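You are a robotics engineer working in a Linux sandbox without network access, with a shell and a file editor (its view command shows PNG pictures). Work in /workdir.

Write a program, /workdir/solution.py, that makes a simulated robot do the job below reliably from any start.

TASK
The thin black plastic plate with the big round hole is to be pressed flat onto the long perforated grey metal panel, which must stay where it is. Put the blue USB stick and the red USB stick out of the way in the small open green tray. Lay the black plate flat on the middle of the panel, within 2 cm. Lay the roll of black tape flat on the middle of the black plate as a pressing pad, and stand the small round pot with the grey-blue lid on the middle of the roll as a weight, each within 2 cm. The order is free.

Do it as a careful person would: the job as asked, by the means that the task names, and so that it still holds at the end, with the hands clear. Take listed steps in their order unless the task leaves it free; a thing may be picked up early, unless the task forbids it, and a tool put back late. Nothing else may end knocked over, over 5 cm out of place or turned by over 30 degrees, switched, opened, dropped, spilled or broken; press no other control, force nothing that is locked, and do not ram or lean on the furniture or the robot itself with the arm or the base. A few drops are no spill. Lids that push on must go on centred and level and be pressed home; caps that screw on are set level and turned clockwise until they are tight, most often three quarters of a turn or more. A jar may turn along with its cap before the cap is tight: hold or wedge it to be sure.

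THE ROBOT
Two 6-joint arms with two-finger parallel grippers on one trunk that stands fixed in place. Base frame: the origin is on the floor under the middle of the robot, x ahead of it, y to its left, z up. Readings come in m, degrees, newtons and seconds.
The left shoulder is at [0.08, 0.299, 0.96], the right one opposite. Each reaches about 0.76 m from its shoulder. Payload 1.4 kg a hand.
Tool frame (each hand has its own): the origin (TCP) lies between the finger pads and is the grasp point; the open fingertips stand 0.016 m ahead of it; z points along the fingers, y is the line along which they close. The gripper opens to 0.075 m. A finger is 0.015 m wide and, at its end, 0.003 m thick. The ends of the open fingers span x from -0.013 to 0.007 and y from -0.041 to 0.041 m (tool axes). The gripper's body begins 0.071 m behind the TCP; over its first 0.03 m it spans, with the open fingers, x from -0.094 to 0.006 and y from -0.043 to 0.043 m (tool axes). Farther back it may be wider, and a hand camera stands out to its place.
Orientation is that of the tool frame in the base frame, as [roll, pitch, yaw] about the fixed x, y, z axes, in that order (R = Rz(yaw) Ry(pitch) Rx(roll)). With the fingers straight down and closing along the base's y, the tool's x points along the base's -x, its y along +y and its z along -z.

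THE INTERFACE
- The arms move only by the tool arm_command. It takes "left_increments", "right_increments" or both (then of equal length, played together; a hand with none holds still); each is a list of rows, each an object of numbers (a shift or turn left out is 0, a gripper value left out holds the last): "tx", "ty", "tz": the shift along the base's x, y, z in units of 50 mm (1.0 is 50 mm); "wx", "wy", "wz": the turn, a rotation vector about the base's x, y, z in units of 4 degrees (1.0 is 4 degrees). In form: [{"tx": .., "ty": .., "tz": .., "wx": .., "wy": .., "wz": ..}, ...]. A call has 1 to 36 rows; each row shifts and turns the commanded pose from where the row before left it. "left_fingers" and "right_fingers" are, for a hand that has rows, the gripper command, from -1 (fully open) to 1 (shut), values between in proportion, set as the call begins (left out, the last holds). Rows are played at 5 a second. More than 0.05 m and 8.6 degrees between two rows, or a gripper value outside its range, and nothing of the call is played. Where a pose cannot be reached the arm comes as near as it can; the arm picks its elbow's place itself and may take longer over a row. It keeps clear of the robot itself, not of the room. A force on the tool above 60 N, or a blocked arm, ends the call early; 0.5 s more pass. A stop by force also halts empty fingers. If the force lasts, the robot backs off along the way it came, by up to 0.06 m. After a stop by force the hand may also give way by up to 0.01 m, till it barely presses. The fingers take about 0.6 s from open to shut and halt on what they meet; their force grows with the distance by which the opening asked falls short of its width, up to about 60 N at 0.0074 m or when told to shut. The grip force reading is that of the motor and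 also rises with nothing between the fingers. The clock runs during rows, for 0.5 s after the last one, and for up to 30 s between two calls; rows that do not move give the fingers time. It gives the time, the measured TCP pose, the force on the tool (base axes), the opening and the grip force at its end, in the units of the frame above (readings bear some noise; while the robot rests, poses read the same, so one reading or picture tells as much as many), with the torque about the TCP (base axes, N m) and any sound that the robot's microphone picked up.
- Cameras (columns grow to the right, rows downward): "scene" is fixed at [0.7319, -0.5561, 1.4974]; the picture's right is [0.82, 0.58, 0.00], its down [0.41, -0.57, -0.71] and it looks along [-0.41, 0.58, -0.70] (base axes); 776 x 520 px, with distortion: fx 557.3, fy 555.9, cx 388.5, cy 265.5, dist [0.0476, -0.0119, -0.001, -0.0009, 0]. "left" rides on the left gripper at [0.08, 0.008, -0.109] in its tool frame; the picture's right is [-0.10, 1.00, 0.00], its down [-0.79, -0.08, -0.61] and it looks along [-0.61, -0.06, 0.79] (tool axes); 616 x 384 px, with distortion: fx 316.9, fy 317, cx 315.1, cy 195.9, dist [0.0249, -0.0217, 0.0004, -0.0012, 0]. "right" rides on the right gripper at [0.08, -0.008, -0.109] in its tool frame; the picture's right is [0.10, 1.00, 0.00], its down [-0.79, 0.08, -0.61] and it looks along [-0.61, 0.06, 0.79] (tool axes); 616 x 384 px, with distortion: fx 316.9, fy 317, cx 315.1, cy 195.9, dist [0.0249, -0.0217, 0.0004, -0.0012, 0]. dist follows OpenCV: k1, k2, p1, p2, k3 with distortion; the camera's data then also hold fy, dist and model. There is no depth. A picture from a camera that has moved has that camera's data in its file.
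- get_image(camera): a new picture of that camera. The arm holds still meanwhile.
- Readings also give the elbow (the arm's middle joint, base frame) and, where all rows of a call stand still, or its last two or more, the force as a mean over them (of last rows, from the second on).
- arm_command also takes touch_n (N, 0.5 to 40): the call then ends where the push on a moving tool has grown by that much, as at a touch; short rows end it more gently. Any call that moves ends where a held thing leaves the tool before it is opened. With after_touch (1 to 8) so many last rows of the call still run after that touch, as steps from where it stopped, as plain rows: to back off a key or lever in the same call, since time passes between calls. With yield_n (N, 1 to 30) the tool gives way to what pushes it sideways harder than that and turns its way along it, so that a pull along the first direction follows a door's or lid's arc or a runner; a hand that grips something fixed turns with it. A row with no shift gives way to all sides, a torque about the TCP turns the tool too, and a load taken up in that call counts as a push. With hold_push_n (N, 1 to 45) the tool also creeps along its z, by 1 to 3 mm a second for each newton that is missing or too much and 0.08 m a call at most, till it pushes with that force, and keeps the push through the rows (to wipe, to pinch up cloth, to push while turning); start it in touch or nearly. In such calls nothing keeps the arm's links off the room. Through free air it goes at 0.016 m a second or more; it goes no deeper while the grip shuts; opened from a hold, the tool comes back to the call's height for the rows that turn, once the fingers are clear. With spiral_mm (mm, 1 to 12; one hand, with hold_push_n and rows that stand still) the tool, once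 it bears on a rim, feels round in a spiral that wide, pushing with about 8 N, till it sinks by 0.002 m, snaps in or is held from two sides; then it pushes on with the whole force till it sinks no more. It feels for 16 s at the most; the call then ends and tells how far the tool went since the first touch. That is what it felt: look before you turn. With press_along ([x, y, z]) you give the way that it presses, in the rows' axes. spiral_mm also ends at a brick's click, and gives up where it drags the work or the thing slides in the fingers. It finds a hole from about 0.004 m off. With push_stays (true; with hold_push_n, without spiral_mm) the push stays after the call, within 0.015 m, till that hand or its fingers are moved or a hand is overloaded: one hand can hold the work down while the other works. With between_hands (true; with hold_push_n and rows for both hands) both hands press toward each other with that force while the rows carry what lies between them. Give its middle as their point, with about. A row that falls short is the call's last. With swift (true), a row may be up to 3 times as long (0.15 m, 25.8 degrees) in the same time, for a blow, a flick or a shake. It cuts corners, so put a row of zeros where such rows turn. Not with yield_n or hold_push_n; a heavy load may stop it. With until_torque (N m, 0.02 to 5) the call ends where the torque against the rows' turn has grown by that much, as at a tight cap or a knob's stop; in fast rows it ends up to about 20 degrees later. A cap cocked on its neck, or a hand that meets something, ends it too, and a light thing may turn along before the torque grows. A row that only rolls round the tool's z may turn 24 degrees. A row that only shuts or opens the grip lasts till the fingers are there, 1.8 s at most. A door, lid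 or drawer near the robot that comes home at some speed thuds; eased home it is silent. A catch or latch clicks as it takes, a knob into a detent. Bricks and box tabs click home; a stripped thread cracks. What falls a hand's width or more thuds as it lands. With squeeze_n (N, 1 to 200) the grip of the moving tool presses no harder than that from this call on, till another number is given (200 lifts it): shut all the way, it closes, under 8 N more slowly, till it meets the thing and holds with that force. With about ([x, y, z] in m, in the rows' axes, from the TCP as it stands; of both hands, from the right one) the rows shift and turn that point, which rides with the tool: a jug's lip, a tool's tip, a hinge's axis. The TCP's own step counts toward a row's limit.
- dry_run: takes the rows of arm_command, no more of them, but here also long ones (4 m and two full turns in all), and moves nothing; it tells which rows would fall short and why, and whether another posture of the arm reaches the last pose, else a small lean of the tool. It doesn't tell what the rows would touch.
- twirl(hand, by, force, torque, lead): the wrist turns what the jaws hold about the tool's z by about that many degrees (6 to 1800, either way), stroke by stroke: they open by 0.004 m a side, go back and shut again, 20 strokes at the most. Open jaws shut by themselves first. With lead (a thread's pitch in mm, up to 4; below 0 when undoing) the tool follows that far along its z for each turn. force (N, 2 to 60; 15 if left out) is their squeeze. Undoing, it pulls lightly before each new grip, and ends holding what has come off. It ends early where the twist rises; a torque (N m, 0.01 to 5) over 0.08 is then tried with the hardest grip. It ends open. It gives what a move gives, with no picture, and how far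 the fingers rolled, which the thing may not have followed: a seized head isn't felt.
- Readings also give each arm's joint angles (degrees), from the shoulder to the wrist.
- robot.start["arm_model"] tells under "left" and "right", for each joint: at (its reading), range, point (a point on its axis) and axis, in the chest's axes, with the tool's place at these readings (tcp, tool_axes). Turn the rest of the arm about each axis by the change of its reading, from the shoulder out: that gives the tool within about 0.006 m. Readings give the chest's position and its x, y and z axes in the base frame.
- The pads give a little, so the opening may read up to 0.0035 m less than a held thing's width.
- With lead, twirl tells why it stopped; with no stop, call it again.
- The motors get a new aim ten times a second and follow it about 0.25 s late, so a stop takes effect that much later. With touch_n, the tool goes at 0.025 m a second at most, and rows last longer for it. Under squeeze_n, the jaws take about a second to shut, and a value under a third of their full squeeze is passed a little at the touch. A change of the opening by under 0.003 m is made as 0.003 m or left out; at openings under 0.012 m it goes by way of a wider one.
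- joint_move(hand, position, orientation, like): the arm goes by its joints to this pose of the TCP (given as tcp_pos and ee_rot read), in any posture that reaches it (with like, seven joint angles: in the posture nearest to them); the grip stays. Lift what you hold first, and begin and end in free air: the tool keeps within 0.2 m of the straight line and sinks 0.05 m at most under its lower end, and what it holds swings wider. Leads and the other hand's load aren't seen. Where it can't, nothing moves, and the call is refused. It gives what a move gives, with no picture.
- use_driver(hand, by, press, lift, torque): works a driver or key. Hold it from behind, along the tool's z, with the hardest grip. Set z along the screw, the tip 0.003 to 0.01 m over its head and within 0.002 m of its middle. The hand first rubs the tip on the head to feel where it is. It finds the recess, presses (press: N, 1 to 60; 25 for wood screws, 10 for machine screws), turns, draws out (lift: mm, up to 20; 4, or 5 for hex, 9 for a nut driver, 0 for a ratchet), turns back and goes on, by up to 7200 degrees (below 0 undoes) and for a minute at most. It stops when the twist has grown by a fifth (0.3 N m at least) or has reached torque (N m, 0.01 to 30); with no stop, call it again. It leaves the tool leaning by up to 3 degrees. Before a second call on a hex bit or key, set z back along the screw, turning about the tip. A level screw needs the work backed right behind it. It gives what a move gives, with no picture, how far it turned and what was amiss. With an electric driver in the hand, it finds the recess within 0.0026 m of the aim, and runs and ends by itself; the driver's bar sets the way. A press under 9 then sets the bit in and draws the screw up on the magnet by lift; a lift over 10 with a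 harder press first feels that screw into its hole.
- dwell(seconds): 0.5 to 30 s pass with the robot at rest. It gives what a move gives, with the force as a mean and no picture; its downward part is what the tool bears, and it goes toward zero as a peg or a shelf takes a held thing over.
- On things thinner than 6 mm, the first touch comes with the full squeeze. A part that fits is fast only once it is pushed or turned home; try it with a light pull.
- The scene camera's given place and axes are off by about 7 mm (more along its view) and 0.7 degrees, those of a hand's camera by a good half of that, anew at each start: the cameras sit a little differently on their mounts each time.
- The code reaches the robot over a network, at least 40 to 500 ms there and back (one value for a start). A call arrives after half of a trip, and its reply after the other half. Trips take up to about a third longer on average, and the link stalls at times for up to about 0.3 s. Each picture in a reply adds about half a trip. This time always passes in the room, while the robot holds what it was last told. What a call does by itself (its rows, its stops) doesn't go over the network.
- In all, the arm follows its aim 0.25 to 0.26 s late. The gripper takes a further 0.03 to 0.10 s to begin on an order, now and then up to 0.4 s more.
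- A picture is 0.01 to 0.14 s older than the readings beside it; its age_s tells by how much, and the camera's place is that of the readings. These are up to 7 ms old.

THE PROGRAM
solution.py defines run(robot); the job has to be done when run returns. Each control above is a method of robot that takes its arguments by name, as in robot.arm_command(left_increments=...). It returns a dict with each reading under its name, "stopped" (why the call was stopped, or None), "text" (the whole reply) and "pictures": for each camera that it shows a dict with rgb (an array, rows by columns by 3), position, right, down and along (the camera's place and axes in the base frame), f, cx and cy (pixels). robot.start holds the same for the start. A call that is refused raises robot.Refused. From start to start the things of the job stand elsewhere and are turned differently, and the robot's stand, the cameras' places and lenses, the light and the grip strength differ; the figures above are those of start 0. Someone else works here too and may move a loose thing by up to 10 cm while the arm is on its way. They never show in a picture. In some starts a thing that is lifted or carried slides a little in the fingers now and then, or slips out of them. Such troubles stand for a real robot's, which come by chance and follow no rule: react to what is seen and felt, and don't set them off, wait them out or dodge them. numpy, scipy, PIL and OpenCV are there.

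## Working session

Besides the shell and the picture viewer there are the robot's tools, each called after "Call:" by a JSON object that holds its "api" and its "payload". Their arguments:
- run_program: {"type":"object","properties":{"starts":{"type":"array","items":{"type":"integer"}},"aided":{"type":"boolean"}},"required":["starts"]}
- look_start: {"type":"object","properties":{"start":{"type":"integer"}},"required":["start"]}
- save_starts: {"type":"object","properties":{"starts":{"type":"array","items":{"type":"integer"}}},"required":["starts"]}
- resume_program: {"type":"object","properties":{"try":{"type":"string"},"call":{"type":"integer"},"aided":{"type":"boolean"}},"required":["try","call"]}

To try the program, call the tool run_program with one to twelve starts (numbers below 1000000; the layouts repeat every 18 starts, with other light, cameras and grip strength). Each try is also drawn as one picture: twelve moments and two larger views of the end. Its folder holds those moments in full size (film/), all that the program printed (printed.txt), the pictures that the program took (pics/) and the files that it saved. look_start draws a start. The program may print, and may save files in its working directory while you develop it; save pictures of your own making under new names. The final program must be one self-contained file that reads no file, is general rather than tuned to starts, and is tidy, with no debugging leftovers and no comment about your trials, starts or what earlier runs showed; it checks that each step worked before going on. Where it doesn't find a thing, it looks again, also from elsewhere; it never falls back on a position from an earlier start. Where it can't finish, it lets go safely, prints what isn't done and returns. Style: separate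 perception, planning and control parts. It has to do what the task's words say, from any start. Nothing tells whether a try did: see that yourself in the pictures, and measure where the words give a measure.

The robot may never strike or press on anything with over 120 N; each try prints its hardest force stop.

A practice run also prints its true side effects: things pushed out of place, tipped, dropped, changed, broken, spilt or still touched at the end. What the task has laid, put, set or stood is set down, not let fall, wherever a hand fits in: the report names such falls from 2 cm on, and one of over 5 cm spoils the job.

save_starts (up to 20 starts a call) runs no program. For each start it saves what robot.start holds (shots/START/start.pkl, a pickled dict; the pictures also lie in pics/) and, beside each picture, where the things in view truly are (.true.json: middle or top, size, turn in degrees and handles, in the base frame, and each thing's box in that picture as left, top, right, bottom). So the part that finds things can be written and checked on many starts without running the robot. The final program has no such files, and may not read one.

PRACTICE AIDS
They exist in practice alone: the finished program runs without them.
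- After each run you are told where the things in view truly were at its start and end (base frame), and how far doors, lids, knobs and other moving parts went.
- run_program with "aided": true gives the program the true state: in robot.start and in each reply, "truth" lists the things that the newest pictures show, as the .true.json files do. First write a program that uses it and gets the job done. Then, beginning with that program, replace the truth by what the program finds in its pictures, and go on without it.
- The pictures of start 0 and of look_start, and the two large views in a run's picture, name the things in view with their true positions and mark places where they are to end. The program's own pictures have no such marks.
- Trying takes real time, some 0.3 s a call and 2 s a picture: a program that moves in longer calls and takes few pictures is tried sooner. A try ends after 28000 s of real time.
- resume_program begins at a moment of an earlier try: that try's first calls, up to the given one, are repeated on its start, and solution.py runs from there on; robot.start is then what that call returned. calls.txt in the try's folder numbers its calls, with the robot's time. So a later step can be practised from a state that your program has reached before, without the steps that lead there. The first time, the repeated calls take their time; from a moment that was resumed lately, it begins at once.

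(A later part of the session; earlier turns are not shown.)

```bash
cd /workdir/dev; cat src/10_head.py src/20_models.py src/25_kinds.py src/30_view.py
```

```text
"""Put two USB sticks in a tray and stack a plate, a tape roll and a pot on a metal panel.

The arms' readings are some degrees off, so each arm is first calibrated by looking at the
perforated panel. From then on things are measured and moved in one common, level frame.
Lengths are in metres and angles in radians unless a name or comment says otherwise.

Parts: geometry, models, perception, calibration, planning, control, and the job itself.
"""

from collections import Counter
from contextlib import suppress
from dataclasses import dataclass, replace
from functools import cached_property, lru_cache
from itertools import product

import cv2
import numpy as np
from scipy import ndimage
from scipy.optimize import least_squares
from scipy.spatial import ConvexHull
from scipy.spatial.transform import Rotation

MM = 0.001
DEG = np.pi / 180
UP = np.array([0.0, 0.0, 1.0])


# ======================================================================================
# Geometry
# ======================================================================================

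def rotation(vector):
    """The matrix of a rotation vector."""
    return cv2.Rodrigues(np.asarray(vector, float))[0]


def rotation_vector(matrix):
    return cv2.Rodrigues(matrix)[0].ravel()


def nearest_rotation(matrix):
    u, _, vt = np.linalg.svd(matrix)
    return u @ vt


def circle(radius, centre=(0.0, 0.0), corners=32):
    angles = np.arange(corners) * 2 * np.pi / corners
    return np.c_[np.cos(angles), np.sin(angles)] * radius + centre


def rectangle(length, width, centre=(0.0, 0.0), rounding=0.0):
    """Corners of a rectangle, anticlockwise, with its corners rounded by the given radius."""
    points = []
    for quadrant, (sx, sy) in enumerate(((1, 1), (-1, 1), (-1, -1), (1, -1))):
        for part in (0.0, 0.5, 1.0) if rounding else (0.0,):
            angle = (quadrant + part) * np.pi / 2
            points.append((sx * (length / 2 - rounding) + rounding * np.cos(angle),
                           sy * (width / 2 - rounding) + rounding * np.sin(angle)))
    return np.array(points) + centre


def hull(points):
    """The convex outline, anticlockwise, of points seen from above."""
    points = np.asarray(points)[:, :2]
    return points[ConvexHull(points).vertices]


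def at_height(outline, height):
    return np.c_[outline, np.full(len(outline), height)]


@dataclass(frozen=True, eq=False)
class Pose:
    """A rigid placement: origin p and axes R (as columns)."""
    p: np.ndarray
    R: np.ndarray

    @staticmethod
    def level(position, yaw=0.0):
        return Pose(np.array(position, float), rotation(UP * yaw))

    @property
    def yaw(self):
        return np.arctan2(self.R[1, 0], self.R[0, 0])

    def __matmul__(self, other):
        return Pose(self.p + self.R @ other.p, self.R @ other.R)

    def inverse(self):
        return Pose(-self.R.T @ self.p, self.R.T)

    def to_world(self, points):
        return np.asarray(points, float) @ self.R.T + self.p

    def to_local(self, points):
        return (np.asarray(points, float) - self.p) @ self.R

    def shifted(self, shift):
        return Pose(self.p + shift, self.R)

    def raised(self, height):
        return self.shifted(UP * height)

    def stepped(self, step):
        """This pose after a step (shift, rotation vector) given in the outer axes."""
        return Pose(self.p + step[:3], rotation(step[3:]) @ self.R)

    def step_to(self, other):
        return np.r_[other.p - self.p, rotation_vector(other.R @ self.R.T)]

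    def distance_to(self, other):
        """Horizontal distance between the origins."""
        return float(np.linalg.norm((other.p - self.p)[:2]))


def turn_between(first, second, period=2 * np.pi):
    """The size of the smallest turn between two yaws that repeat with the given period."""
    return abs((first - second + period / 2) % period - period / 2) if period else 0.0


def tool_axes(yaw=0.0, pitch=0.0, roll=0.0):
    """Axes of a hand that looks towards yaw, its fingers pitched forward from straight down."""
    return Rotation.from_euler("ZYX", [yaw, -pitch, roll]).as_matrix() @ np.diag([-1.0, 1.0, -1.0])


# ======================================================================================
# Models of the panel, the loose things and the hand
# ======================================================================================

PANEL_THICKNESS = 2 * MM
PANEL_OUTLINE = MM * np.array([
    (-175.2, -58.3), (-170.4, -59.1), (-169.9, -64.4), (-158.8, -64.9), (-158.8, -73.4),
    (-151.9, -73.4), (-151.9, -66.0), (-88.8, -66.0), (-88.3, -64.1), (-39.0, -66.3),
    (-37.9, -62.6), (53.8, -62.8), (54.3, -65.7), (62.3, -65.7), (62.8, -64.1), (108.4, -63.6),
    (109.0, -40.3), (138.6, -40.6), (140.8, -53.8), (156.7, -55.1), (156.1, -67.6),
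    (151.9, -67.6), (151.9, -73.2), (160.4, -73.2), (163.5, -66.3), (163.5, -51.8),
    (172.4, -51.4), (174.2, 5.3), (175.3, 73.6), (-22.0, 73.4), (-170.5, 66.6), (-174.2, 46.4)])
PANEL_MIDDLE = MM * np.array([-4.5, -3.0, 0.0])
PANEL_HOLES = [circle(r * MM, (x * MM, y * MM)) for x, y, r in (
    (-152.4, -24.7, 5), (-129.5, -25.2, 5), (-106.3, -25.2, 5), (-83.6, -25.6, 5),
    (-152.3, -4.4, 5), (-129.6, -4.9, 5), (-152.6, 17.0, 5), (-129.7, 17.1, 5),
    (-151.7, 37.4, 5), (-128.8, 38.2, 5), (-105.6, 38.8, 5), (-82.3, 38.6, 5),
    (-59.2, 57.1, 5), (-60.6, -46.5, 5), (-37.6, -46.4, 5), (-14.6, -46.9, 5),
    (-38.0, -26.1, 5), (-37.7, -3.8, 5), (-37.4, 17.7, 5), (9.0, -3.5, 5), (35.3, -31.5, 4.8),
    (54.8, -24.8, 5), (77.8, -45.6, 5), (101.5, -23.4, 5), (148.3, -24.3, 5),
    (-100.8, 8.4, 14.8), (86.0, 27.5, 9.4))]
PANEL_HOLES += [rectangle(w * MM, h * MM, (x * MM, y * MM)) for x, y, w, h in (
    (-0.1, -34.9, 15.2, 9.8), (20.9, -35.2, 15.2, 9.8),
    (-18.6, -19.8, 9.6, 16.4), (-18.4, 2.6, 9.6, 17.5))]
PANEL_MARKS = np.vstack([[hole.mean(0) for hole in PANEL_HOLES], PANEL_OUTLINE[[0, 16, 26, 28, 30]]])

FULL_OPENING = 75 * MM
# Cross-sections of a finger from its tip back: z, x from, x to (tool axes), thickness.
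FINGER_SECTIONS = MM * np.array([(15.5, -6, 5.5, 2.5), (-16, -30, 6, 7), (-52, -53, 6, 23.5),
                                 (-70, -66, 6, 23.5)])
FINGER_APEX = MM * np.array([5.8, 1.0, 14.8])
PAD_MIDLINE = MM * np.array([(0.0, 0.0, 15.5), (-12.0, 0.0, -16.0)])
GRIPPER_BODY = MM * np.array(list(product((-94, 6), (-45, 45), (-71, -101))))
CAMERA_BODY = MM * np.array(list(product((65, 95), (-25, 0, 25), (-100, -130))))
WRIST = MM * np.array([-44.0, 0.0, -166.0])
WRIST_LINK, WRIST_MOTOR_REACH, WRIST_MOTOR_RADIUS = 74 * MM, 95 * MM, 33 * MM


def finger_corners(opening, side, section):
    z, x_from, x_to, thickness = section
    return np.array([(x, side * (opening / 2 + t), z) for x in (x_from, x_to) for t in (0, thickness)])



@lru_cache(maxsize=None)
def hand_points(opening):
    """Points on the fingers, the gripper's body and the camera, in the tool frame."""
    sections = [a + (b - a) * part for a, b in zip(FINGER_SECTIONS[:2], FINGER_SECTIONS[1:])
                for part in np.arange(8) / 8]
    fingers = [finger_corners(opening, side, section) for side in (-1, 1) for section in sections]
    return np.vstack(fingers + [GRIPPER_BODY, CAMERA_BODY])


@dataclass(frozen=True, eq=False)
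class Prism:
    """An upright solid over a convex, anticlockwise outline."""
    outline: np.ndarray
    bottom: float
    top: float

    @cached_property
    def corners(self):
        return np.vstack([at_height(self.outline, self.bottom), at_height(self.outline, self.top)])

    @cached_property
    def sides(self):
        normals = (np.roll(self.outline, -1, axis=0) - self.outline) @ [[0, -1], [1, 0]]
        normals /= np.linalg.norm(normals, axis=1, keepdims=True)
        return normals.T, (normals * self.outline).sum(1)

    def outside(self, points):
        """How far points lie outside the outline, seen from above; negative inside it."""
        normals, offsets = self.sides
        return (points[..., :2] @ normals - offsets).max(-1)


@dataclass(frozen=True, eq=False)
class Kind:
    """The shape and look of a loose thing. Its frame lies in its underside, x along its length.

    `markings` are lines on its top face; with `core`, its colour shows between the last two only.
    A hollow thing has a `wall` and a `floor`.
    `symmetry` is the turn after which it looks the same, 0 if round.
    """
    name: str
    colour: str
    body: Prism
    extra: Prism = None
    markings: tuple = ()
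    hole: np.ndarray = None
    core: bool = False
    wall: float = 0.0
    floor: float = 0.0
    symmetry: float = 2 * np.pi

    @property
    def height(self):
        return self.body.top

    @property
    def deck(self):
        """The height at which other things rest on it."""
        return self.floor or self.height

    @cached_property
    def corners(self):
        return np.vstack([part.corners for part in (self.body, self.extra) if part])

    @cached_property
    def footprint(self):
        return Prism(hull(self.corners), 0.0, self.height)

    @cached_property
    def radius(self):
        return np.linalg.norm(self.corners[:, :2], axis=1).max()

    def gaps(self, points):
        """How far points, given in its frame, keep clear of it."""
        sideways = self.footprint.outside(points)
        if self.wall:
            sideways = np.maximum(sideways, -sideways - self.wall)
        return np.maximum(sideways, points[..., 2] - self.height)


PANEL_SHAPE = Prism(hull(PANEL_OUTLINE), -PANEL_THICKNESS, 0.0)
STICK_BODY = Prism(MM * rectangle(44.5, 17.5, (-6.8, 0), 2.5), 1.2 * MM, 8.2 * MM)
STICK_PLUG = Prism(MM * rectangle(14, 12, (22, 0)), 2.3 * MM, 6.7 * MM)

RED_STICK = Kind("red USB stick", "red", STICK_BODY, STICK_PLUG)
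BLUE_STICK = Kind("blue USB stick", "blue", STICK_BODY, STICK_PLUG)
TRAY = Kind("green tray", "green", Prism(MM * rectangle(100, 70, rounding=8), 0, 30 * MM),
            markings=(MM * rectangle(98, 68, rounding=7),), wall=2 * MM, floor=4 * MM, symmetry=np.pi)
PLATE = Kind("black plate", "black", Prism(MM * rectangle(135, 82, rounding=6), 0, 4 * MM),
             hole=MM * circle(17, (30.3, 2.3)))
TAPE = Kind("tape roll", "pale line", Prism(MM * circle(31), 0, 19 * MM),
            markings=(MM * circle(31), MM * circle(20.7), MM * circle(17.5)), core=True, symmetry=0.0)
POT = Kind("pot", "slate", Prism(MM * circle(22.5), 22 * MM, 31 * MM), Prism(MM * circle(21.5), 0, 22 * MM),
           symmetry=0.0)
STICKS = (RED_STICK, BLUE_STICK)
STACK = (PLATE, TAPE, POT)

# ======================================================================================
# Perception
# ======================================================================================

@dataclass(frozen=True, eq=False)
class View:
    """A picture with its lens, its camera's pose, a mask of what isn't hidden, and the table's colour."""
    rgb: np.ndarray
    lens: np.ndarray
    distortion: np.ndarray
    pose: Pose
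    free: np.ndarray
    table: np.ndarray = None

    @staticmethod
    def of(picture):
        axes = np.stack([picture["right"], picture["down"], picture["along"]], axis=1)
        lens = np.array([[picture["f"], 0, picture["cx"]],
                         [0, picture.get("fy", picture["f"]), picture["cy"]], [0, 0, 1.0]])
        return View(picture["rgb"], lens, np.array(picture.get("dist", np.zeros(5)), float),
                    Pose(np.array(picture["position"], float), nearest_rotation(axes)),
                    np.ones(picture["rgb"].shape[:2], np.float32))

    def seen_from(self, pose):
        return replace(self, pose=pose)

    def project(self, points):
        local = self.pose.to_local(points)
        depth = np.maximum(local[..., 2], 1e-3)
        x, y = local[..., 0] / depth, local[..., 1] / depth
        r2 = np.minimum(x * x + y * y, 2.0)
        k1, k2, p1, p2, k3 = self.distortion
        gain = 1 + r2 * (k1 + r2 * (k2 + r2 * k3))
        u = x * gain + 2 * p1 * x * y + p2 * (r2 + 2 * x * x)
        v = y * gain + 2 * p2 * x * y + p1 * (r2 + 2 * y * y)
        return np.stack([self.lens[0, 0] * u + self.lens[0, 2], self.lens[1, 1] * v + self.lens[1, 2]], -1)

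    def rays(self, pixels):
        ideal = cv2.undistortPoints(np.asarray(pixels, float).reshape(-1, 1, 2), self.lens, self.distortion)
        return at_height(ideal.reshape(-1, 2), 1.0) @ self.pose.R.T

    def top_view(self, frame, half_size, step, *images):
        """Resamples images onto the x-y plane of a frame; the frame's origin is the middle pixel."""
        nx, ny = np.round(np.broadcast_to(half_size, 2) / step).astype(int)
        x, y = np.meshgrid(np.arange(-nx, nx + 1) * step, np.arange(-ny, ny + 1) * step)
        pixels = self.project(frame.to_world(np.dstack([x, y, 0 * x]))).astype(np.float32)
        return [cv2.remap(image, pixels, None, cv2.INTER_LINEAR) for image in images]

    def without(self, solids):
        """This view with some convex solids, each given by its corners, masked out."""
        hidden = np.zeros(self.free.shape, np.uint8)
        for corners in solids:
            if self.pose.to_local(corners)[:, 2].min() > 5 * MM:
                cv2.fillConvexPoly(hidden, cv2.convexHull(self.project(corners).astype(np.int32)), 1)
        return replace(self, free=self.free * (1 - cv2.dilate(hidden, np.ones((7, 7)))))

    def without_hand(self, tool, opening):
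        """This view with the fingers and the gripper's body masked out."""
        parts = [np.vstack([finger_corners(opening, side, a), finger_corners(opening, side, b)])
                 for side in (-1, 1) for a, b in zip(FINGER_SECTIONS, FINGER_SECTIONS[1:])]
        parts.append(MM * np.array(list(product((5, -60), (-65, 65), (-62, -110)))))
        return self.without([tool.to_world(part) for part in parts])


def edge_field(image, faint):
    """Edge directions as doubled angles, of unit length wherever the contrast exceeds `faint`."""
    image = np.atleast_3d(cv2.GaussianBlur(image, (0, 0), 1.0))
    gy, gx = np.gradient(image, axis=(0, 1))
    strength = (gx * gx + gy * gy).sum(2) + faint ** 2
    field = np.dstack([(gx * gx - gy * gy).sum(2), (2 * gx * gy).sum(2)]) / strength[..., None]
    return field.astype(np.float32)


def edges_from_above(view, frame, half_size, step, faint):
    """The edge field of a top view, blank where the picture shows nothing, and that mask."""
    rgb, free = view.top_view(frame, half_size, step, view.rgb, view.free)
    red, green, blue = np.moveaxis(np.log(rgb.astype(np.float32) + 10), 2, 0)
    channels = np.dstack([(red + green + blue) / 3, 1.5 * (red - (green + blue) / 2), 0.7 * (green - blue)])
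    free = cv2.erode((free > 0.99).astype(np.float32), np.ones((7, 7)))
    return edge_field(channels, faint) * free[..., None], free


def drawing(layers, half_size, step):
    """Paints (outline, value) layers onto the same grid that View.top_view samples."""
    fine = 4
    half = np.round(np.broadcast_to(half_size, 2) / step).astype(int)
    canvas = np.zeros((2 * half[::-1] + 1) * fine, np.float32)
    for outline, value in layers:
        corners = (outline / step + half + 0.5) * fine - 0.5
        cv2.fillPoly(canvas, [np.round(corners * 16).astype(np.int32)], float(value), shift=4)
    return cv2.resize(canvas, None, fx=1 / fine, fy=1 / fine, interpolation=cv2.INTER_AREA)


def peak(scores):
    """The highest score and its offset (x, y) from the middle of the map, to a fraction of a pixel."""
    row, column = np.unravel_index(scores.argmax(), scores.shape)
    offset = []
    for index, line in ((column, scores[row]), (row, scores[:, column])):
        fraction = 0.0
        if 0 < index < len(line) - 1:
            before, top, after = line[index - 1:index + 2]
            fraction = 0.5 * (before - after) / min(before + after - 2 * top, -1e-9)
        offset.append(index + fraction - (len(line) - 1) / 2)
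    return float(scores[row, column]), np.array(offset)


@dataclass(frozen=True, eq=False)
class PanelSighting:
    """A camera pose measured against the panel, with the covariance of a step from it."""
    camera: Pose
    covariance: np.ndarray
    marks: int


class PanelFinder:
    """Finds the panel by its outline and holes. The panel's frame lies in its top face."""
    HALF_SIZE = np.array([204, 104]) * MM
    MIN_MARKS = 14

    def __init__(self):
        layers = [(PANEL_OUTLINE, 1)] + [(hole, 0) for hole in PANEL_HOLES]
        self.templates = {step: edge_field(drawing(layers, self.HALF_SIZE, step * MM), 0.1)
                          for step in (1, 2, 4)}

    def best_match(self, view, frames, spread, step):
        """The best score, and its frame, among the given frames each shifted by up to `spread`."""
        template, best = self.templates[step], (-1.0, None)
        for frame in frames:
            field, _ = edges_from_above(view, frame, self.HALF_SIZE + spread, step * MM, 0.02)
            score, offset = peak(cv2.matchTemplate(field, template, cv2.TM_CCORR) / (template ** 2).sum())
            if score > best[0]:
                best = (score, frame @ Pose.level([*offset * step * MM, 0]))
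        return best

    def refine(self, view, frame, turns, rises, spread):
        """Tries small turns, and heights along the line of sight, around a frame."""
        sight = (view.pose.p - frame.p) / (view.pose.p - frame.p)[2]
        frames = [Pose.level(frame.p + sight * rise, frame.yaw + turn) for turn in turns for rise in rises]
        return self.best_match(view, frames, spread, 2)

    def search(self, view, centre, heights):
        """Looks for the panel anywhere round a place; returns a score and its frame."""
        rough = [self.best_match(view, [Pose.level([*centre, height], yaw) for height in heights], 0.28, 4)
                 for yaw in np.arange(0, 360, 4) * DEG]
        rough.sort(key=lambda match: -match[0])
        return max((self.refine(view, frame, np.arange(-3, 4) * DEG, np.arange(-24, 25, 8) * MM, 12 * MM)
                    for _, frame in rough[:4]), key=lambda match: match[0])

    def match_marks(self, view, frame, spread, patch):
        """Finds the holes and corners one by one; returns their model points and pixels."""
        field, _ = edges_from_above(view, frame, self.HALF_SIZE + spread * MM, MM, 0.01)
        found, places = [], []
        for index, mark in enumerate(PANEL_MARKS):
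            size = np.ptp(PANEL_HOLES[index] - mark) / 2 / MM + 4 if index < len(PANEL_HOLES) else 12
            half = max(patch, int(size))
            x, y = np.round((mark + self.HALF_SIZE) / MM).astype(int) - half
            template = self.templates[1][y:y + 2 * half + 1, x:x + 2 * half + 1]
            window = field[y:y + 2 * (half + spread) + 1, x:x + 2 * (half + spread) + 1]
            score, offset = peak(cv2.matchTemplate(window, template, cv2.TM_CCORR) / (template ** 2).sum())
            if score > 0.4 and np.abs(offset).max() < spread:
                found.append(mark)
                places.append(mark + offset * MM)
        found, places = (at_height(np.reshape(points, (-1, 2)), 0.0) for points in (found, places))
        return found, view.project(frame.to_world(places))

    def sight(self, view, panel, rough):
        """Measures the camera's pose against the panel; `rough` if the view's pose is far off."""
        frame = panel
        if rough:
            height = view.pose.p[2] - panel.p[2]
            _, frame = self.refine(view, panel, np.arange(-10, 11, 2) * DEG,
                                   height * np.array([-0.1, -0.05, 0, 0.05, 0.1]), 70 * MM)
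        camera, prior = view.pose, np.repeat([0.03, 0.1], 3)
        for spread, patch in ((9, 24), (7, 14), (4, 9), (3, 9)):
            marks, pixels = self.match_marks(view.seen_from(camera), frame, spread, patch)
            if len(marks) < 6:
                return None
            points, frame = panel.to_world(marks), panel

            def misfit(step):
                seen = view.seen_from(view.pose.stepped(step)).project(points)
                return np.r_[(seen - pixels).ravel(), step / prior]

            start = least_squares(misfit, view.pose.step_to(camera), x_scale=0.01).x
            fit = least_squares(misfit, start, loss="cauchy", f_scale=0.7, x_scale=0.01)
            camera = view.pose.stepped(fit.x)
        good = int((np.linalg.norm(fit.fun[:-6].reshape(-1, 2), axis=1) < 1.2).sum())
        if good < max(self.MIN_MARKS, 0.7 * len(marks)):
            return None
        return PanelSighting(camera, 0.6 ** 2 * np.linalg.inv(fit.jac.T @ fit.jac + np.diag(prior ** -2)), good)


def finger_apexes(opening):
    x, y, z = FINGER_APEX
    return np.array([(x, side * (opening / 2 + y), z) for side in (-1, 1)])


def find_fingertips(views, expected):
    """Pixels of the open fingers' apexes, from several pictures of one hand camera, or None."""
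    zoom, half = 4, 32
    grey = np.max([cv2.GaussianBlur(view.rgb.mean(2).astype(np.float32), (0, 0), 0.6) for view in views], axis=0)
    tips = []
    for side, (u, v) in zip((-1, 1), np.round(expected).astype(int)):
        crop = cv2.resize(grey[v - half:v + half + 1, u - half:u + half + 1], None, fx=zoom, fy=zoom,
                          interpolation=cv2.INTER_CUBIC)
        dark, light = np.percentile(crop, (2, 70))
        labels, _ = ndimage.label(crop < (dark + light) / 2)
        bottom = labels[-1][labels[-1] > 0]
        if light < 1.3 * dark or not len(bottom):
            return None
        rows, columns = np.nonzero(labels == np.bincount(bottom).argmax())
        advance = -rows - 0.3 * side * columns
        apex = advance > advance.max() - zoom
        if rows.min() == 0:
            return None
        tips.append((np.array([columns[apex].mean(), rows[apex].mean()]) + 0.5) / zoom - 0.5 + (u - half, v - half))
    offsets = np.array(tips) - expected
    return np.array(tips) if np.abs(offsets).max() < 24 and np.abs(offsets[0] - offsets[1]).max() < 9 else None
```

```bash
cd /workdir/dev; cat src/35_find.py src/50_calib.py
```

```text
def table_colour(view, panel):
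    """The colour of the lit table top beside the panel, as this camera renders it."""
    rgb, free = view.top_view(panel, (0.5, 0.14), 5 * MM, view.rgb, view.free)
    bare = drawing([(rectangle(0.37, 0.16), 1)], (0.5, 0.14), 5 * MM) < 0.5
    pixels = rgb[bare & (free > 0.99)].astype(np.float32)
    brightness = pixels.sum(1)
    low, high = np.percentile(brightness, (55, 90))
    return np.median(pixels[(brightness >= low) & (brightness <= high)], axis=0)


def ramp(values, start, end):
    return np.clip((values - start) / (end - start), 0, 1)


def colour_cue(colour, rgb, table, step):
    """How much each pixel of a top view looks like the named colour, from 0 to 1."""
    logs = np.log(cv2.GaussianBlur(rgb.astype(np.float32), (0, 0), 0.7) / table + 0.08) - np.log(1.08)
    light, red, blue = logs.mean(2), logs[..., 0] - logs[..., 1], logs[..., 2] - logs[..., 1]
    if colour == "red":
        return ramp(red, 0.15, 0.45)
    if colour == "blue":
        return ramp(blue, 0.12, 0.32) * ramp(blue + red, -0.08, 0.08)
    if colour == "green":
        return ramp(-red - blue, 0.12, 0.32) * ramp(-blue, -0.03, 0.05)
    if colour == "slate":
        return ramp(blue - red, 0.1, 0.22) * ramp(blue - red, 0.7, 0.55) * ramp(blue, 0.0, 0.07)
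    if colour == "black":
        return ramp(light, -0.65, -1.15) * ramp(np.hypot(red, blue), 0.3, 0.18)
    broad = ndimage.grey_opening(light, 2 * int(4 * MM / step) + 1)
    return ramp(light - broad, 0.06, 0.2)


@dataclass(frozen=True, eq=False)
class Found:
    """A thing's pose, how well its colour and its edges matched, and the share of it in sight."""
    pose: Pose
    colour: float
    edges: float
    visible: float

    @property
    def score(self):
        return (self.colour + self.edges) / 2


class ThingFinder:
    """Finds things that lie flat by matching their models to a top view of one picture."""
    RIM = 6 * MM

    def __init__(self, view):
        self.view = view

    def cue(self, kind, frame, half_size, step):
        rgb, free = self.view.top_view(frame, half_size, step, self.view.rgb, self.view.free)
        free = (free > 0.99).astype(np.float32)
        return (colour_cue(kind.colour, rgb, self.view.table, step) * free).astype(np.float32), free

    def candidates(self, kind, centre, spread, count=5):
        """Places that show the thing's markings, or else a patch of its colour and size, best first."""
        step, frame = 2 * MM, Pose.level(centre + UP * kind.height)
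        width = np.ptp(kind.body.outline, axis=0).mean() / step
        if kind.core:
            rings = drawing([(ring, 1 + index % 2) for index, ring in enumerate(kind.markings)], kind.radius + self.RIM, step)
            field, _ = edges_from_above(self.view, frame, np.add(spread, kind.radius), step, 0.025)
            template = edge_field(rings, 0.1)
            response = cv2.matchTemplate(field, template, cv2.TM_CCORR) / (template ** 2).sum()
        else:
            cue, _ = self.cue(kind, frame, np.add(spread, kind.radius), step)
            response = cv2.GaussianBlur(cue, (0, 0), 0.25 * width) - cv2.GaussianBlur(cue, (0, 0), 0.8 * width)
        rows, columns = np.nonzero((response == ndimage.maximum_filter(response, int(width))) & (response > 0.05))
        order = np.argsort(-response[rows, columns])[:count]
        offsets = (np.c_[columns, rows][order] - np.array(response.shape[::-1]) // 2) * step
        return centre + at_height(offsets, 0.0)

    def templates(self, kind, pose, half_size, step):
        """Where the thing's colour, its surroundings and its edges would show in the top view."""
        eye = self.view.pose.p - pose.p

        def cast(points):
            points = points @ pose.R.T
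            flat = eye + (points - eye) * ((kind.height - eye[2]) / (points[:, 2:] - eye[2]))
            return cv2.convexHull(flat[:, :2].astype(np.float32))[:, 0]

        body = [(cast(kind.body.corners), 1)]
        if kind.hole is not None:
            body.append((cast(at_height(kind.hole, kind.height / 2)), 0))
        extra = [(cast(kind.extra.corners), 2)] if kind.extra else []
        markings = [(cast(at_height(line, kind.height)), 2 + index % 2) for index, line in enumerate(kind.markings)]
        edges = edge_field(drawing(extra + body + markings, half_size, step), 0.1)
        if kind.core:
            face, core, bore = (drawing([(ring, 1)], half_size, step) for ring, _ in markings)
            return core - bore, face - cv2.dilate(core, np.ones((3, 3))), edges
        inside, whole = drawing(body, half_size, step), drawing(extra + body, half_size, step).clip(0, 1)
        reach = 2 * int(self.RIM / step) + 1
        outside = cv2.dilate(whole, cv2.getStructuringElement(cv2.MORPH_ELLIPSE, (reach, reach))) - whole
        return inside, outside, edges

    def fit(self, kind, centre, yaws, spread, step):
        """The best match among the given yaws, within `spread` of a place."""
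        def match(image, template):
            return cv2.matchTemplate(image, template, cv2.TM_CCORR)

        eye = self.view.pose.p - centre
        slant = np.linalg.norm(eye[:2]) / max(eye[2] - kind.height, 0.02)
        half_size = step * np.ceil((kind.radius + self.RIM + kind.height * min(slant, 3)) / step + 2)
        window, frame = half_size + step * np.ceil(spread / step), Pose.level(centre + UP * kind.height)
        cue, free = self.cue(kind, frame, window, step)
        field, sharp = edges_from_above(self.view, frame, window, step, 0.025)
        best = None
        for yaw in yaws:
            inside, outside, edges = self.templates(kind, Pose.level(centre, yaw), half_size, step)
            weight = (edges ** 2).sum(2)
            visible = match(sharp, weight) / weight.sum()
            colour = (match(cue, inside) / np.maximum(match(free, inside), 0.6 * inside.sum())
                      - match(cue, outside) / np.maximum(match(free, outside), 0.6 * outside.sum()))
            edge = match(field, edges) / (np.maximum(visible, 0.6) * weight.sum())
            score, offset = peak((colour + edge) / 2)
            if best is None or score > best.score:
                column, row = np.round(offset).astype(int) + len(edge) // 2
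                best = Found(Pose.level(centre + [*offset * step, 0], yaw),
                             *(float(scores[row, column]) for scores in (colour, edge, visible)))
        return best

    def polish(self, kind, found):
        for turns, spread, step in ((np.arange(-2, 3) * 3 * DEG, 5 * MM, 1.2 * MM),
                                    (np.arange(-2, 3) * DEG, 2.4 * MM, 0.8 * MM)):
            found = self.fit(kind, found.pose.p, found.pose.yaw + (turns if kind.symmetry else np.zeros(1)), spread, step)
        return found

    def near(self, kind, centre, spread=30 * MM):
        """The best match close to a place on the thing's support, whatever its quality."""
        yaws = np.arange(0, kind.symmetry, 9 * DEG) if kind.symmetry else [0.0]
        return self.fit(kind, np.asarray(centre, float), yaws, spread, 2 * MM)

    def search(self, kind, centre, spread):
        """The two best matches in a region of the support."""
        matches = [self.near(kind, place) for place in self.candidates(kind, np.asarray(centre, float), spread)]
        return sorted(matches, key=lambda found: -found.score)[:2]


class Spotter:
    """Finds the things of the job in calibrated views, each at the height of what it rests on."""
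    WORK_TOP, VICINITY = (0.3, 0.65), (0.15, 0.15)
    GOOD_SCORE, FAIR_SCORE = 0.7, 0.55

    def __init__(self, bench):
        self.bench = bench

    def finder(self, view, kind):
        riders = self.bench.riders(kind, self.bench.poses[kind]) if kind in self.bench.poses else ()
        return ThingFinder(view.without([self.bench.poses[rider].to_world(rider.corners) for rider in riders]))

    def grounded(self, finder, kind, found):
        """A match moved along its line of sight onto its support, and polished there."""
        sight = finder.view.pose.p - found.pose.raised(kind.height).p
        rise = self.bench.support(kind, found.pose.p) - found.pose.p[2]
        return finder.polish(kind, replace(found, pose=found.pose.shifted(sight / sight[2] * rise)))

    def confirm(self, view, kind):
        """The thing's pose if it shows, at least in part, close to where it is believed to be."""
        finder, pose = self.finder(view, kind), self.bench.poses[kind]
        turns = np.arange(-3, 4) * 6 * DEG if kind.symmetry else np.zeros(1)
        found = self.grounded(finder, kind, finder.fit(kind, pose.p, pose.yaw + turns, 16 * MM, 1.6 * MM))
        return found.pose if found.score > self.FAIR_SCORE and found.visible > 0.45 else None

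    def search(self, view, kind):
        """The thing's pose if it shows well: round where it was last, or if that is unknown, anywhere."""
        finder, last = self.finder(view, kind), self.bench.poses.get(kind)
        middle, region = (last.p, self.VICINITY) if last else (self.bench.panel.p, self.WORK_TOP)
        matches = finder.search(kind, [*middle[:2], self.bench.table], region)
        for carrier in self.bench.carriers(kind):
            if carrier in self.bench.poses:
                matches += finder.search(kind, self.bench.poses[carrier].raised(carrier.deck).p, carrier.radius)
        matches = [self.grounded(finder, kind, found) for found in matches if found.score > 0.35]
        matches = [found for found in matches if found.score > self.GOOD_SCORE and found.visible > 0.75]
        return max(matches, key=lambda found: found.score).pose if matches else None

    def shows_in_tray(self, view, kind):
        """Whether the tray's opening shows the colour of a stick that is believed to lie in it, partly hidden."""
        if kind not in STICKS or not self.bench.is_placed(kind):
            return False
        cue, _ = ThingFinder(view).cue(kind, self.bench.poses[TRAY].raised(TRAY.height), TRAY.radius, MM)
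        square_mm = (cue * drawing([(TRAY.body.outline, 1)], TRAY.radius, MM) > 0.6).sum()
        return square_mm > 60

# ======================================================================================
# Calibration: where the hand truly is, given what the motors read
# ======================================================================================

MOVING_JOINTS = [0, 1, 3, 4, 5, 6]


def read_pose(reading, side):
    axes = Rotation.from_euler("xyz", reading[f"{side}_ee_rot"], degrees=True).as_matrix()
    return Pose(np.array(reading[f"{side}_tcp_pos"], float), axes)


def read_joints(reading, side):
    return np.radians(reading[f"{side}_joint angles"])[MOVING_JOINTS]


@dataclass(frozen=True, eq=False)
class Posture:
    """The tool's pose with a point on each joint's axis and the axes' directions."""
    tool: Pose
    points: np.ndarray
    axes: np.ndarray

    def jacobian(self, point):
        return np.vstack([np.cross(self.axes, point - self.points).T, self.axes.T])

    def levers(self):
        """The lever arm of the hand's weight about each joint."""
        arm = self.points[5] - self.points
        return arm[:, 0] * self.axes[:, 1] - arm[:, 1] * self.axes[:, 0]


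class ArmModel:
    """Kinematics of one arm, with errors that are fitted to sightings of the panel.

    The errors are: joint offsets (6), sag of the joints under the hand's weight (6), a shift of
    the whole arm (3), and the camera's shift and turn on its mount (6).
    """
    USUAL = np.r_[np.zeros(6), 0, 0.015, 0.04, 0.06, 0, 0, np.zeros(9)]
    SPREAD = np.r_[[3 * DEG] * 6, [0.02] * 6, [15 * MM] * 3, [4.5 * MM] * 3, [0.5 * DEG] * 3]
    BACKLASH = 0.15 * DEG
    STRAIGHT_ELBOW = 20 * DEG

    def __init__(self, start, side):
        model = start["arm_model"][side]
        chest = Pose(np.array(start["chest position"]), nearest_rotation(np.array(start["chest axes"]).T))
        self.side = side
        self.home = np.radians(model["at"])[MOVING_JOINTS]
        self.limits = np.radians(model["range"])[MOVING_JOINTS]
        self.limits[2, 0] = max(self.limits[2, 0], self.STRAIGHT_ELBOW)
        self.points = chest.to_world(np.array(model["point"])[MOVING_JOINTS])
        axes = np.array(model["axis"])[MOVING_JOINTS] @ chest.R.T
        self.axes = axes / np.linalg.norm(axes, axis=1, keepdims=True)
        self.tool = chest @ Pose(np.array(model["tcp"]), nearest_rotation(np.array(model["tool_axes"]).T))
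        self.lens_view = View.of(start["pictures"][side])
        self.given_mount = read_pose(start, side).inverse() @ self.lens_view.pose
        self.errors = self.USUAL.copy()
        self.sightings = []
        self.fingertips = None

    def nominal(self, joints):
        """The posture that the robot reads at these joint angles."""
        R, t, points, axes = np.eye(3), np.zeros(3), [], []
        for point, axis, angle in zip(self.points, self.axes, joints - self.home):
            points.append(R @ point + t)
            axes.append(R @ axis)
            R = R @ rotation(axis * angle)
            t = points[-1] - R @ point
        return Posture(Pose(t, R) @ self.tool, np.array(points), np.array(axes))

    def true(self, joints, errors=None):
        """The posture that the arm truly has at these joint readings."""
        errors = self.errors if errors is None else errors
        bent = self.nominal(joints + errors[:6] + errors[6:12] * self.nominal(joints).levers())
        return Posture(bent.tool.shifted(errors[12:15]), bent.points + errors[12:15], bent.axes)

    def mount(self, errors=None):
        """The camera's pose in the tool frame."""
        return self.given_mount.stepped((self.errors if errors is None else errors)[15:])

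    def expected_fingertips(self, errors=None):
        return self.lens_view.seen_from(self.mount(errors)).project(finger_apexes(FULL_OPENING))

    def joints_of(self, reading):
        """The joint readings, sharpened with the finer reading of the tool's position."""
        joints = read_joints(reading, self.side)
        posture = self.nominal(joints)
        weights = np.repeat([1.0, 0.1], 3)
        jacobian = posture.jacobian(posture.tool.p) * weights[:, None]
        step = posture.tool.step_to(read_pose(reading, self.side)) * weights
        return joints + np.linalg.solve(jacobian.T @ jacobian + 0.01 * np.eye(6), jacobian.T @ step)

    def solve(self, tool, seed=None, margin=0.0):
        """Joint readings that truly put the tool at a pose, or None if it is out of reach."""
        joints = self.home if seed is None else seed
        weights = np.repeat([1.0, 0.2], 3)
        previous = np.inf
        for _ in range(30):
            posture = self.true(joints)
            miss = posture.tool.step_to(tool) * weights
            size = np.linalg.norm(miss)
            if size < 0.1 * MM:
                return joints
            if abs(previous - size) < 0.01 * size:
                return None
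            jacobian = posture.jacobian(posture.tool.p) * weights[:, None]
            step = np.linalg.solve(jacobian.T @ jacobian + 1e-5 * np.eye(6), jacobian.T @ miss)
            joints = np.clip(joints + step * min(1.0, 0.5 / np.abs(step).max()),
                             self.limits[:, 0] + margin, self.limits[:, 1] - margin)
            previous = size
        return None

    def wrist(self, tool):
        """For a tool pose: the wrist's distance from the shoulder, its roll, and its motor's far end."""
        base = self.points[0] + self.errors[12:15]
        centre = tool.to_world(WRIST)
        outward = (centre - base) * [1, 1, 0]
        outward /= np.linalg.norm(outward)
        across = np.array([-outward[1], outward[0], 0.0])
        link = tool.R[:, 2] - across * (across @ tool.R[:, 2])
        link /= np.linalg.norm(link)
        axis = UP * (link @ outward) - outward * link[2]
        shoulder = base + outward * np.linalg.norm((self.points[1] - self.points[0])[:2])
        shoulder[2] += self.points[1, 2] - self.points[0, 2]
        motor = centre + WRIST_MOTOR_REACH * axis + WRIST_MOTOR_RADIUS * np.array([link, across, -across])
        roll = np.arccos(np.clip(-axis @ tool.R[:, 0], -1, 1))
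        return np.linalg.norm(centre - WRIST_LINK * link - shoulder), roll, motor

    def add_sighting(self, joints, sighting):
        slack = self.nominal(joints).jacobian(sighting.camera.p) * self.BACKLASH
        weight = np.linalg.inv(np.linalg.cholesky(sighting.covariance + slack @ slack.T))
        self.sightings.append((joints, sighting.camera, weight))

    def misfits(self, errors):
        """How far each sighting is from the model, in standard deviations."""
        mount = self.mount(errors)
        return [weight @ camera.step_to(self.true(joints, errors).tool @ mount)
                for joints, camera, weight in self.sightings]

    def fit(self):
        """Fits the errors to the sightings and to the fingertips' places in the picture."""
        def residuals(scaled):
            errors = self.USUAL + scaled * self.SPREAD
            parts = [scaled, *self.misfits(errors)]
            if self.fingertips is not None:
                parts.append((self.expected_fingertips(errors) - self.fingertips).ravel() / 0.6)
            return np.concatenate(parts)

        start = (self.errors - self.USUAL) / self.SPREAD
        self.errors = self.USUAL + least_squares(residuals, start, loss="soft_l1", f_scale=2.5).x * self.SPREAD
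```

```bash
cd /workdir; ls runs | tail -8; cut -c1-170 runs/013_start9/log.txt | tail -75
```

```text
012_start5
012_start7
013_start10
013_start11
013_start14
013_start15
013_start8
013_start9
[105   229s]     confirm blue USB stick (648.4,355.9,738.0 -158) col 0.72 edge 0.83 vis 1.00 err [ 3.8 -3.9] yaw 1 tilt 7
The blue USB stick is in its place.
[105   229s] GRASP black plate left yaw -3 pitch 15 roll 0 w 20 (468.5,281.4,734.0 87)
[108   234s]     confirm black plate (468.6,282.4,734.0 87) col 0.93 edge 1.25 vis 1.00 err [1.  1.6] yaw 0 tilt 0
[114   243s]     confirm black plate (472.4,306.8,734.0 61) col 0.12 edge 0.05 vis 0.83 err [ 48.8 -21. ] yaw 25 tilt 0
[114   243s]     search black plate (425.2,326.4,734.0 85) col 0.85 edge 1.25 vis 0.63 err [ 1.6 -1.4] yaw 1 tilt 0
[114   243s]     search black plate (713.8,86.5,734.0 82) col 0.45 edge 0.41 vis 0.33 err [ 290.2 -241.3] yaw 4 tilt 0
A step failed: the black plate is no longer under the hand.
[116   250s] GRASP black plate left yaw -3 pitch 15 roll 0 w 20 (468.6,282.4,734.0 87)
[119   253s]     confirm black plate (461.6,306.8,734.0 61) col 0.17 edge 0.05 vis 0.98 err [ 38. -21.] yaw 25 tilt 0
[119   253s]     search black plate (424.5,329.0,734.0 86) col 0.93 edge 1.26 vis 0.64 err [0.9 1.3] yaw 0 tilt 0
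[119   253s]     search black plate (723.1,88.0,734.0 84) col 0.46 edge 0.34 vis 0.42 err [ 299.5 -239.8] yaw 2 tilt 0
[119   253s] LOCATE black plate
[121   257s]     confirm black plate (468.8,306.8,734.0 61) col 0.12 edge 0.08 vis 0.99 err [ 45.2 -21. ] yaw 25 tilt 0
[121   257s]     search black plate (424.7,328.4,734.0 85) col 0.94 edge 1.27 vis 0.67 err [1.1 0.6] yaw 1 tilt 0
[123   263s]     confirm black plate (469.8,306.8,734.0 61) col 0.11 edge 0.09 vis 0.94 err [ 46.2 -21. ] yaw 25 tilt 0
[123   263s]     search black plate (425.9,330.6,734.0 86) col 0.91 edge 1.22 vis 0.91 err [2.3 2.8] yaw 0 tilt 0
[123   263s]     search black plate (715.9,96.2,734.0 -97) col 0.58 edge 0.50 vis 0.39 err [ 292.3 -231.6] yaw 177 tilt 0
[123   263s] GRASP black plate left yaw -4 pitch 15 roll 0 w 20 (425.9,330.6,734.0 86)
[125   269s]     confirm black plate (424.1,329.6,734.0 85) col 0.83 edge 1.20 vis 1.00 err [0.5 1.8] yaw 1 tilt 0
[131   278s]     confirm black plate (425.0,328.3,734.0 85) col 0.82 edge 1.15 vis 0.88 err [1.4 0.6] yaw 1 tilt 0
[142   293s]   touch True miss [1.1 0.  0.3] [-1.7, 0.0, 4.6]
[143   296s]   grip 19.1 16.2 tip z 0.4
[143   296s]   release (493.4,-33.9,736.0 87) pitch 15 roll 0 gap 167
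[154   316s]   touch True miss [0.5 0.1 2.4] [-1.3, 0.7, 1.4]
[154   316s]   let go, opening 19.1
[155   318s]   lift 1.5 [ 0.  -0.   1.2] calls 1
[158   323s]     panel score 0.40 (494.0,-32.9,736.0 86)
[158   323s]     confirm black plate (494.6,-32.6,736.0 87) col 0.82 edge 1.18 vis 1.00 err [ 1.  -2.4] yaw 1 tilt 0
The black plate is in its place.
[158   323s] GRASP tape roll right yaw 0 pitch 30 roll 0 w 62 (528.1,-301.6,734.0 0)
[161   332s]     confirm tape roll (527.0,-300.7,734.0 0) col 0.98 edge 1.07 vis 1.00 err [-3.6 -0.5] yaw 0 tilt 0
[165   338s]     confirm tape roll (527.4,-302.1,734.0 0) col 0.96 edge 1.02 vis 1.00 err [-3.3 -1.9] yaw 0 tilt 0
[171   349s]   grip 61.2 16.3 tip z 2.8
[171   349s]   release (494.6,-32.6,740.0 7) pitch 30 roll 0 gap 0
[174   354s]     confirm black plate (492.5,-28.4,736.0 87) col 0.55 edge 1.08 vis 0.67 err [-1.1  1.8] yaw 1 tilt 0
[174   354s]   release (492.5,-28.4,740.0 7) pitch 30 roll 0 gap 0
[175   356s]   lift 1.6 [-0.7  0.3  1.1] calls 1
[183   369s]   touch True miss [ 7.   5.1 -0.4] [1.9, 0.6, -1.2]
[183   369s]   let go, opening 61.2
[186   374s]     confirm black plate (493.4,-28.8,736.0 87) col 0.79 edge 1.20 vis 0.70 err [-0.2  1.4] yaw 1 tilt 0
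[186   374s]     confirm tape roll (502.5,-23.5,740.0 0) col 0.97 edge 1.07 vis 1.00 err [-0.1  1.7] yaw 0 tilt 0
The tape roll is in its place.
[186   374s] GRASP pot right yaw 0 pitch 35 roll 0 w 45 (477.5,-401.6,734.0 0)
[189   381s]     confirm pot (478.5,-402.3,734.0 0) col 0.90 edge 0.99 vis 1.00 err [-3.2 -3.1] yaw 0 tilt 0
[192   386s]     confirm pot (476.0,-400.2,734.0 0) col 0.89 edge 0.98 vis 1.00 err [-5.6 -0.9] yaw 0 tilt 0
[199   399s]   grip 45.3 16.3 tip z 7.2
[199   399s]   release (502.5,-23.5,759.0 10) pitch 35 roll 0 gap 0
[202   407s]     confirm tape roll (500.9,-23.9,740.0 0) col 0.98 edge 0.97 vis 1.00 err [-1.8  1.3] yaw 0 tilt 0
[202   407s]   release (500.9,-23.9,759.0 10) pitch 35 roll 0 gap 0
[211   421s]   touch True miss [9.2 5.8 1.6] [2.7, 0.9, 0.8]
[211   421s]   let go, opening 45.3
[214   426s]     confirm pot (513.6,-18.5,759.0 0) col 0.94 edge 0.99 vis 1.00 err [1.  0.7] yaw 0 tilt 0
The pot is not yet in its place.
[214   426s] GRASP pot right yaw 20 pitch 30 roll 0 w 45 (513.6,-18.5,759.0 0)
[216   429s]     confirm pot (512.1,-21.1,759.0 0) col 0.92 edge 1.00 vis 1.00 err [-0.5 -1.9] yaw 0 tilt 0
[220   435s]     confirm pot (510.8,-21.0,759.0 0) col 0.90 edge 0.98 vis 1.00 err [-1.8 -1.8] yaw 0 tilt 0
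[227   448s]   grip 46.5 16.4 tip z 28.5
[227   448s]   release (500.9,-23.9,759.0 0) pitch 30 roll 0 gap 0
[231   453s]     confirm tape roll (501.8,-25.5,740.0 0) col 0.60 edge 0.70 vis 0.49 err [-0.8 -0.3] yaw 0 tilt 0
[231   453s]   release (501.8,-25.5,759.0 0) pitch 30 roll 0 gap 0
[242   470s]   touch True miss [ 4.3  2.4 -3. ] [-1.6, -0.8, 1.2]
[242   470s]   let go, opening 46.5
[245   476s]     confirm pot (505.2,-22.6,759.0 0) col 0.90 edge 1.05 vis 1.00 err [-0.4  0.6] yaw 0 tilt 0
The pot is in its place.
[245   476s] REVIEW
[247   479s]     panel score 0.42 (492.0,-31.1,736.0 86)
[247   479s]     confirm black plate (493.2,-31.2,736.0 87) col 0.82 edge 1.25 vis 0.67 err [-0.4 -0.9] yaw 1 tilt 0
[247   479s]     confirm pot (505.2,-24.7,759.0 0) col 0.85 edge 1.05 vis 1.00 err [-0.4 -1.4] yaw 0 tilt 0
[250   488s]     confirm green tray (642.8,340.8,734.0 22) col 0.72 edge 1.01 vis 0.94 err [ 0.2 -4. ] yaw 1 tilt 0
[250   488s]     confirm red USB stick (633.9,330.2,738.0 -4) col 0.63 edge 0.69 vis 1.00 err [ 1.3 -3.5] yaw 1 tilt 0
[250   488s]     confirm blue USB stick (646.3,354.3,738.0 -157) col 0.70 edge 0.79 vis 1.00 err [ 1.7 -5.5] yaw 2 tilt 7
The job is done.
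[251   492s] RESULT black plate [1. 0. 3.] mark 10 | tape roll [ 9.  5. 12.] | pot [ 3.  2. 22.] | sticks [ 7.7 13.  -3. ] [-13.5  -6.2  -6. ] panel moved 2
[251   492s] cpu 24s
```

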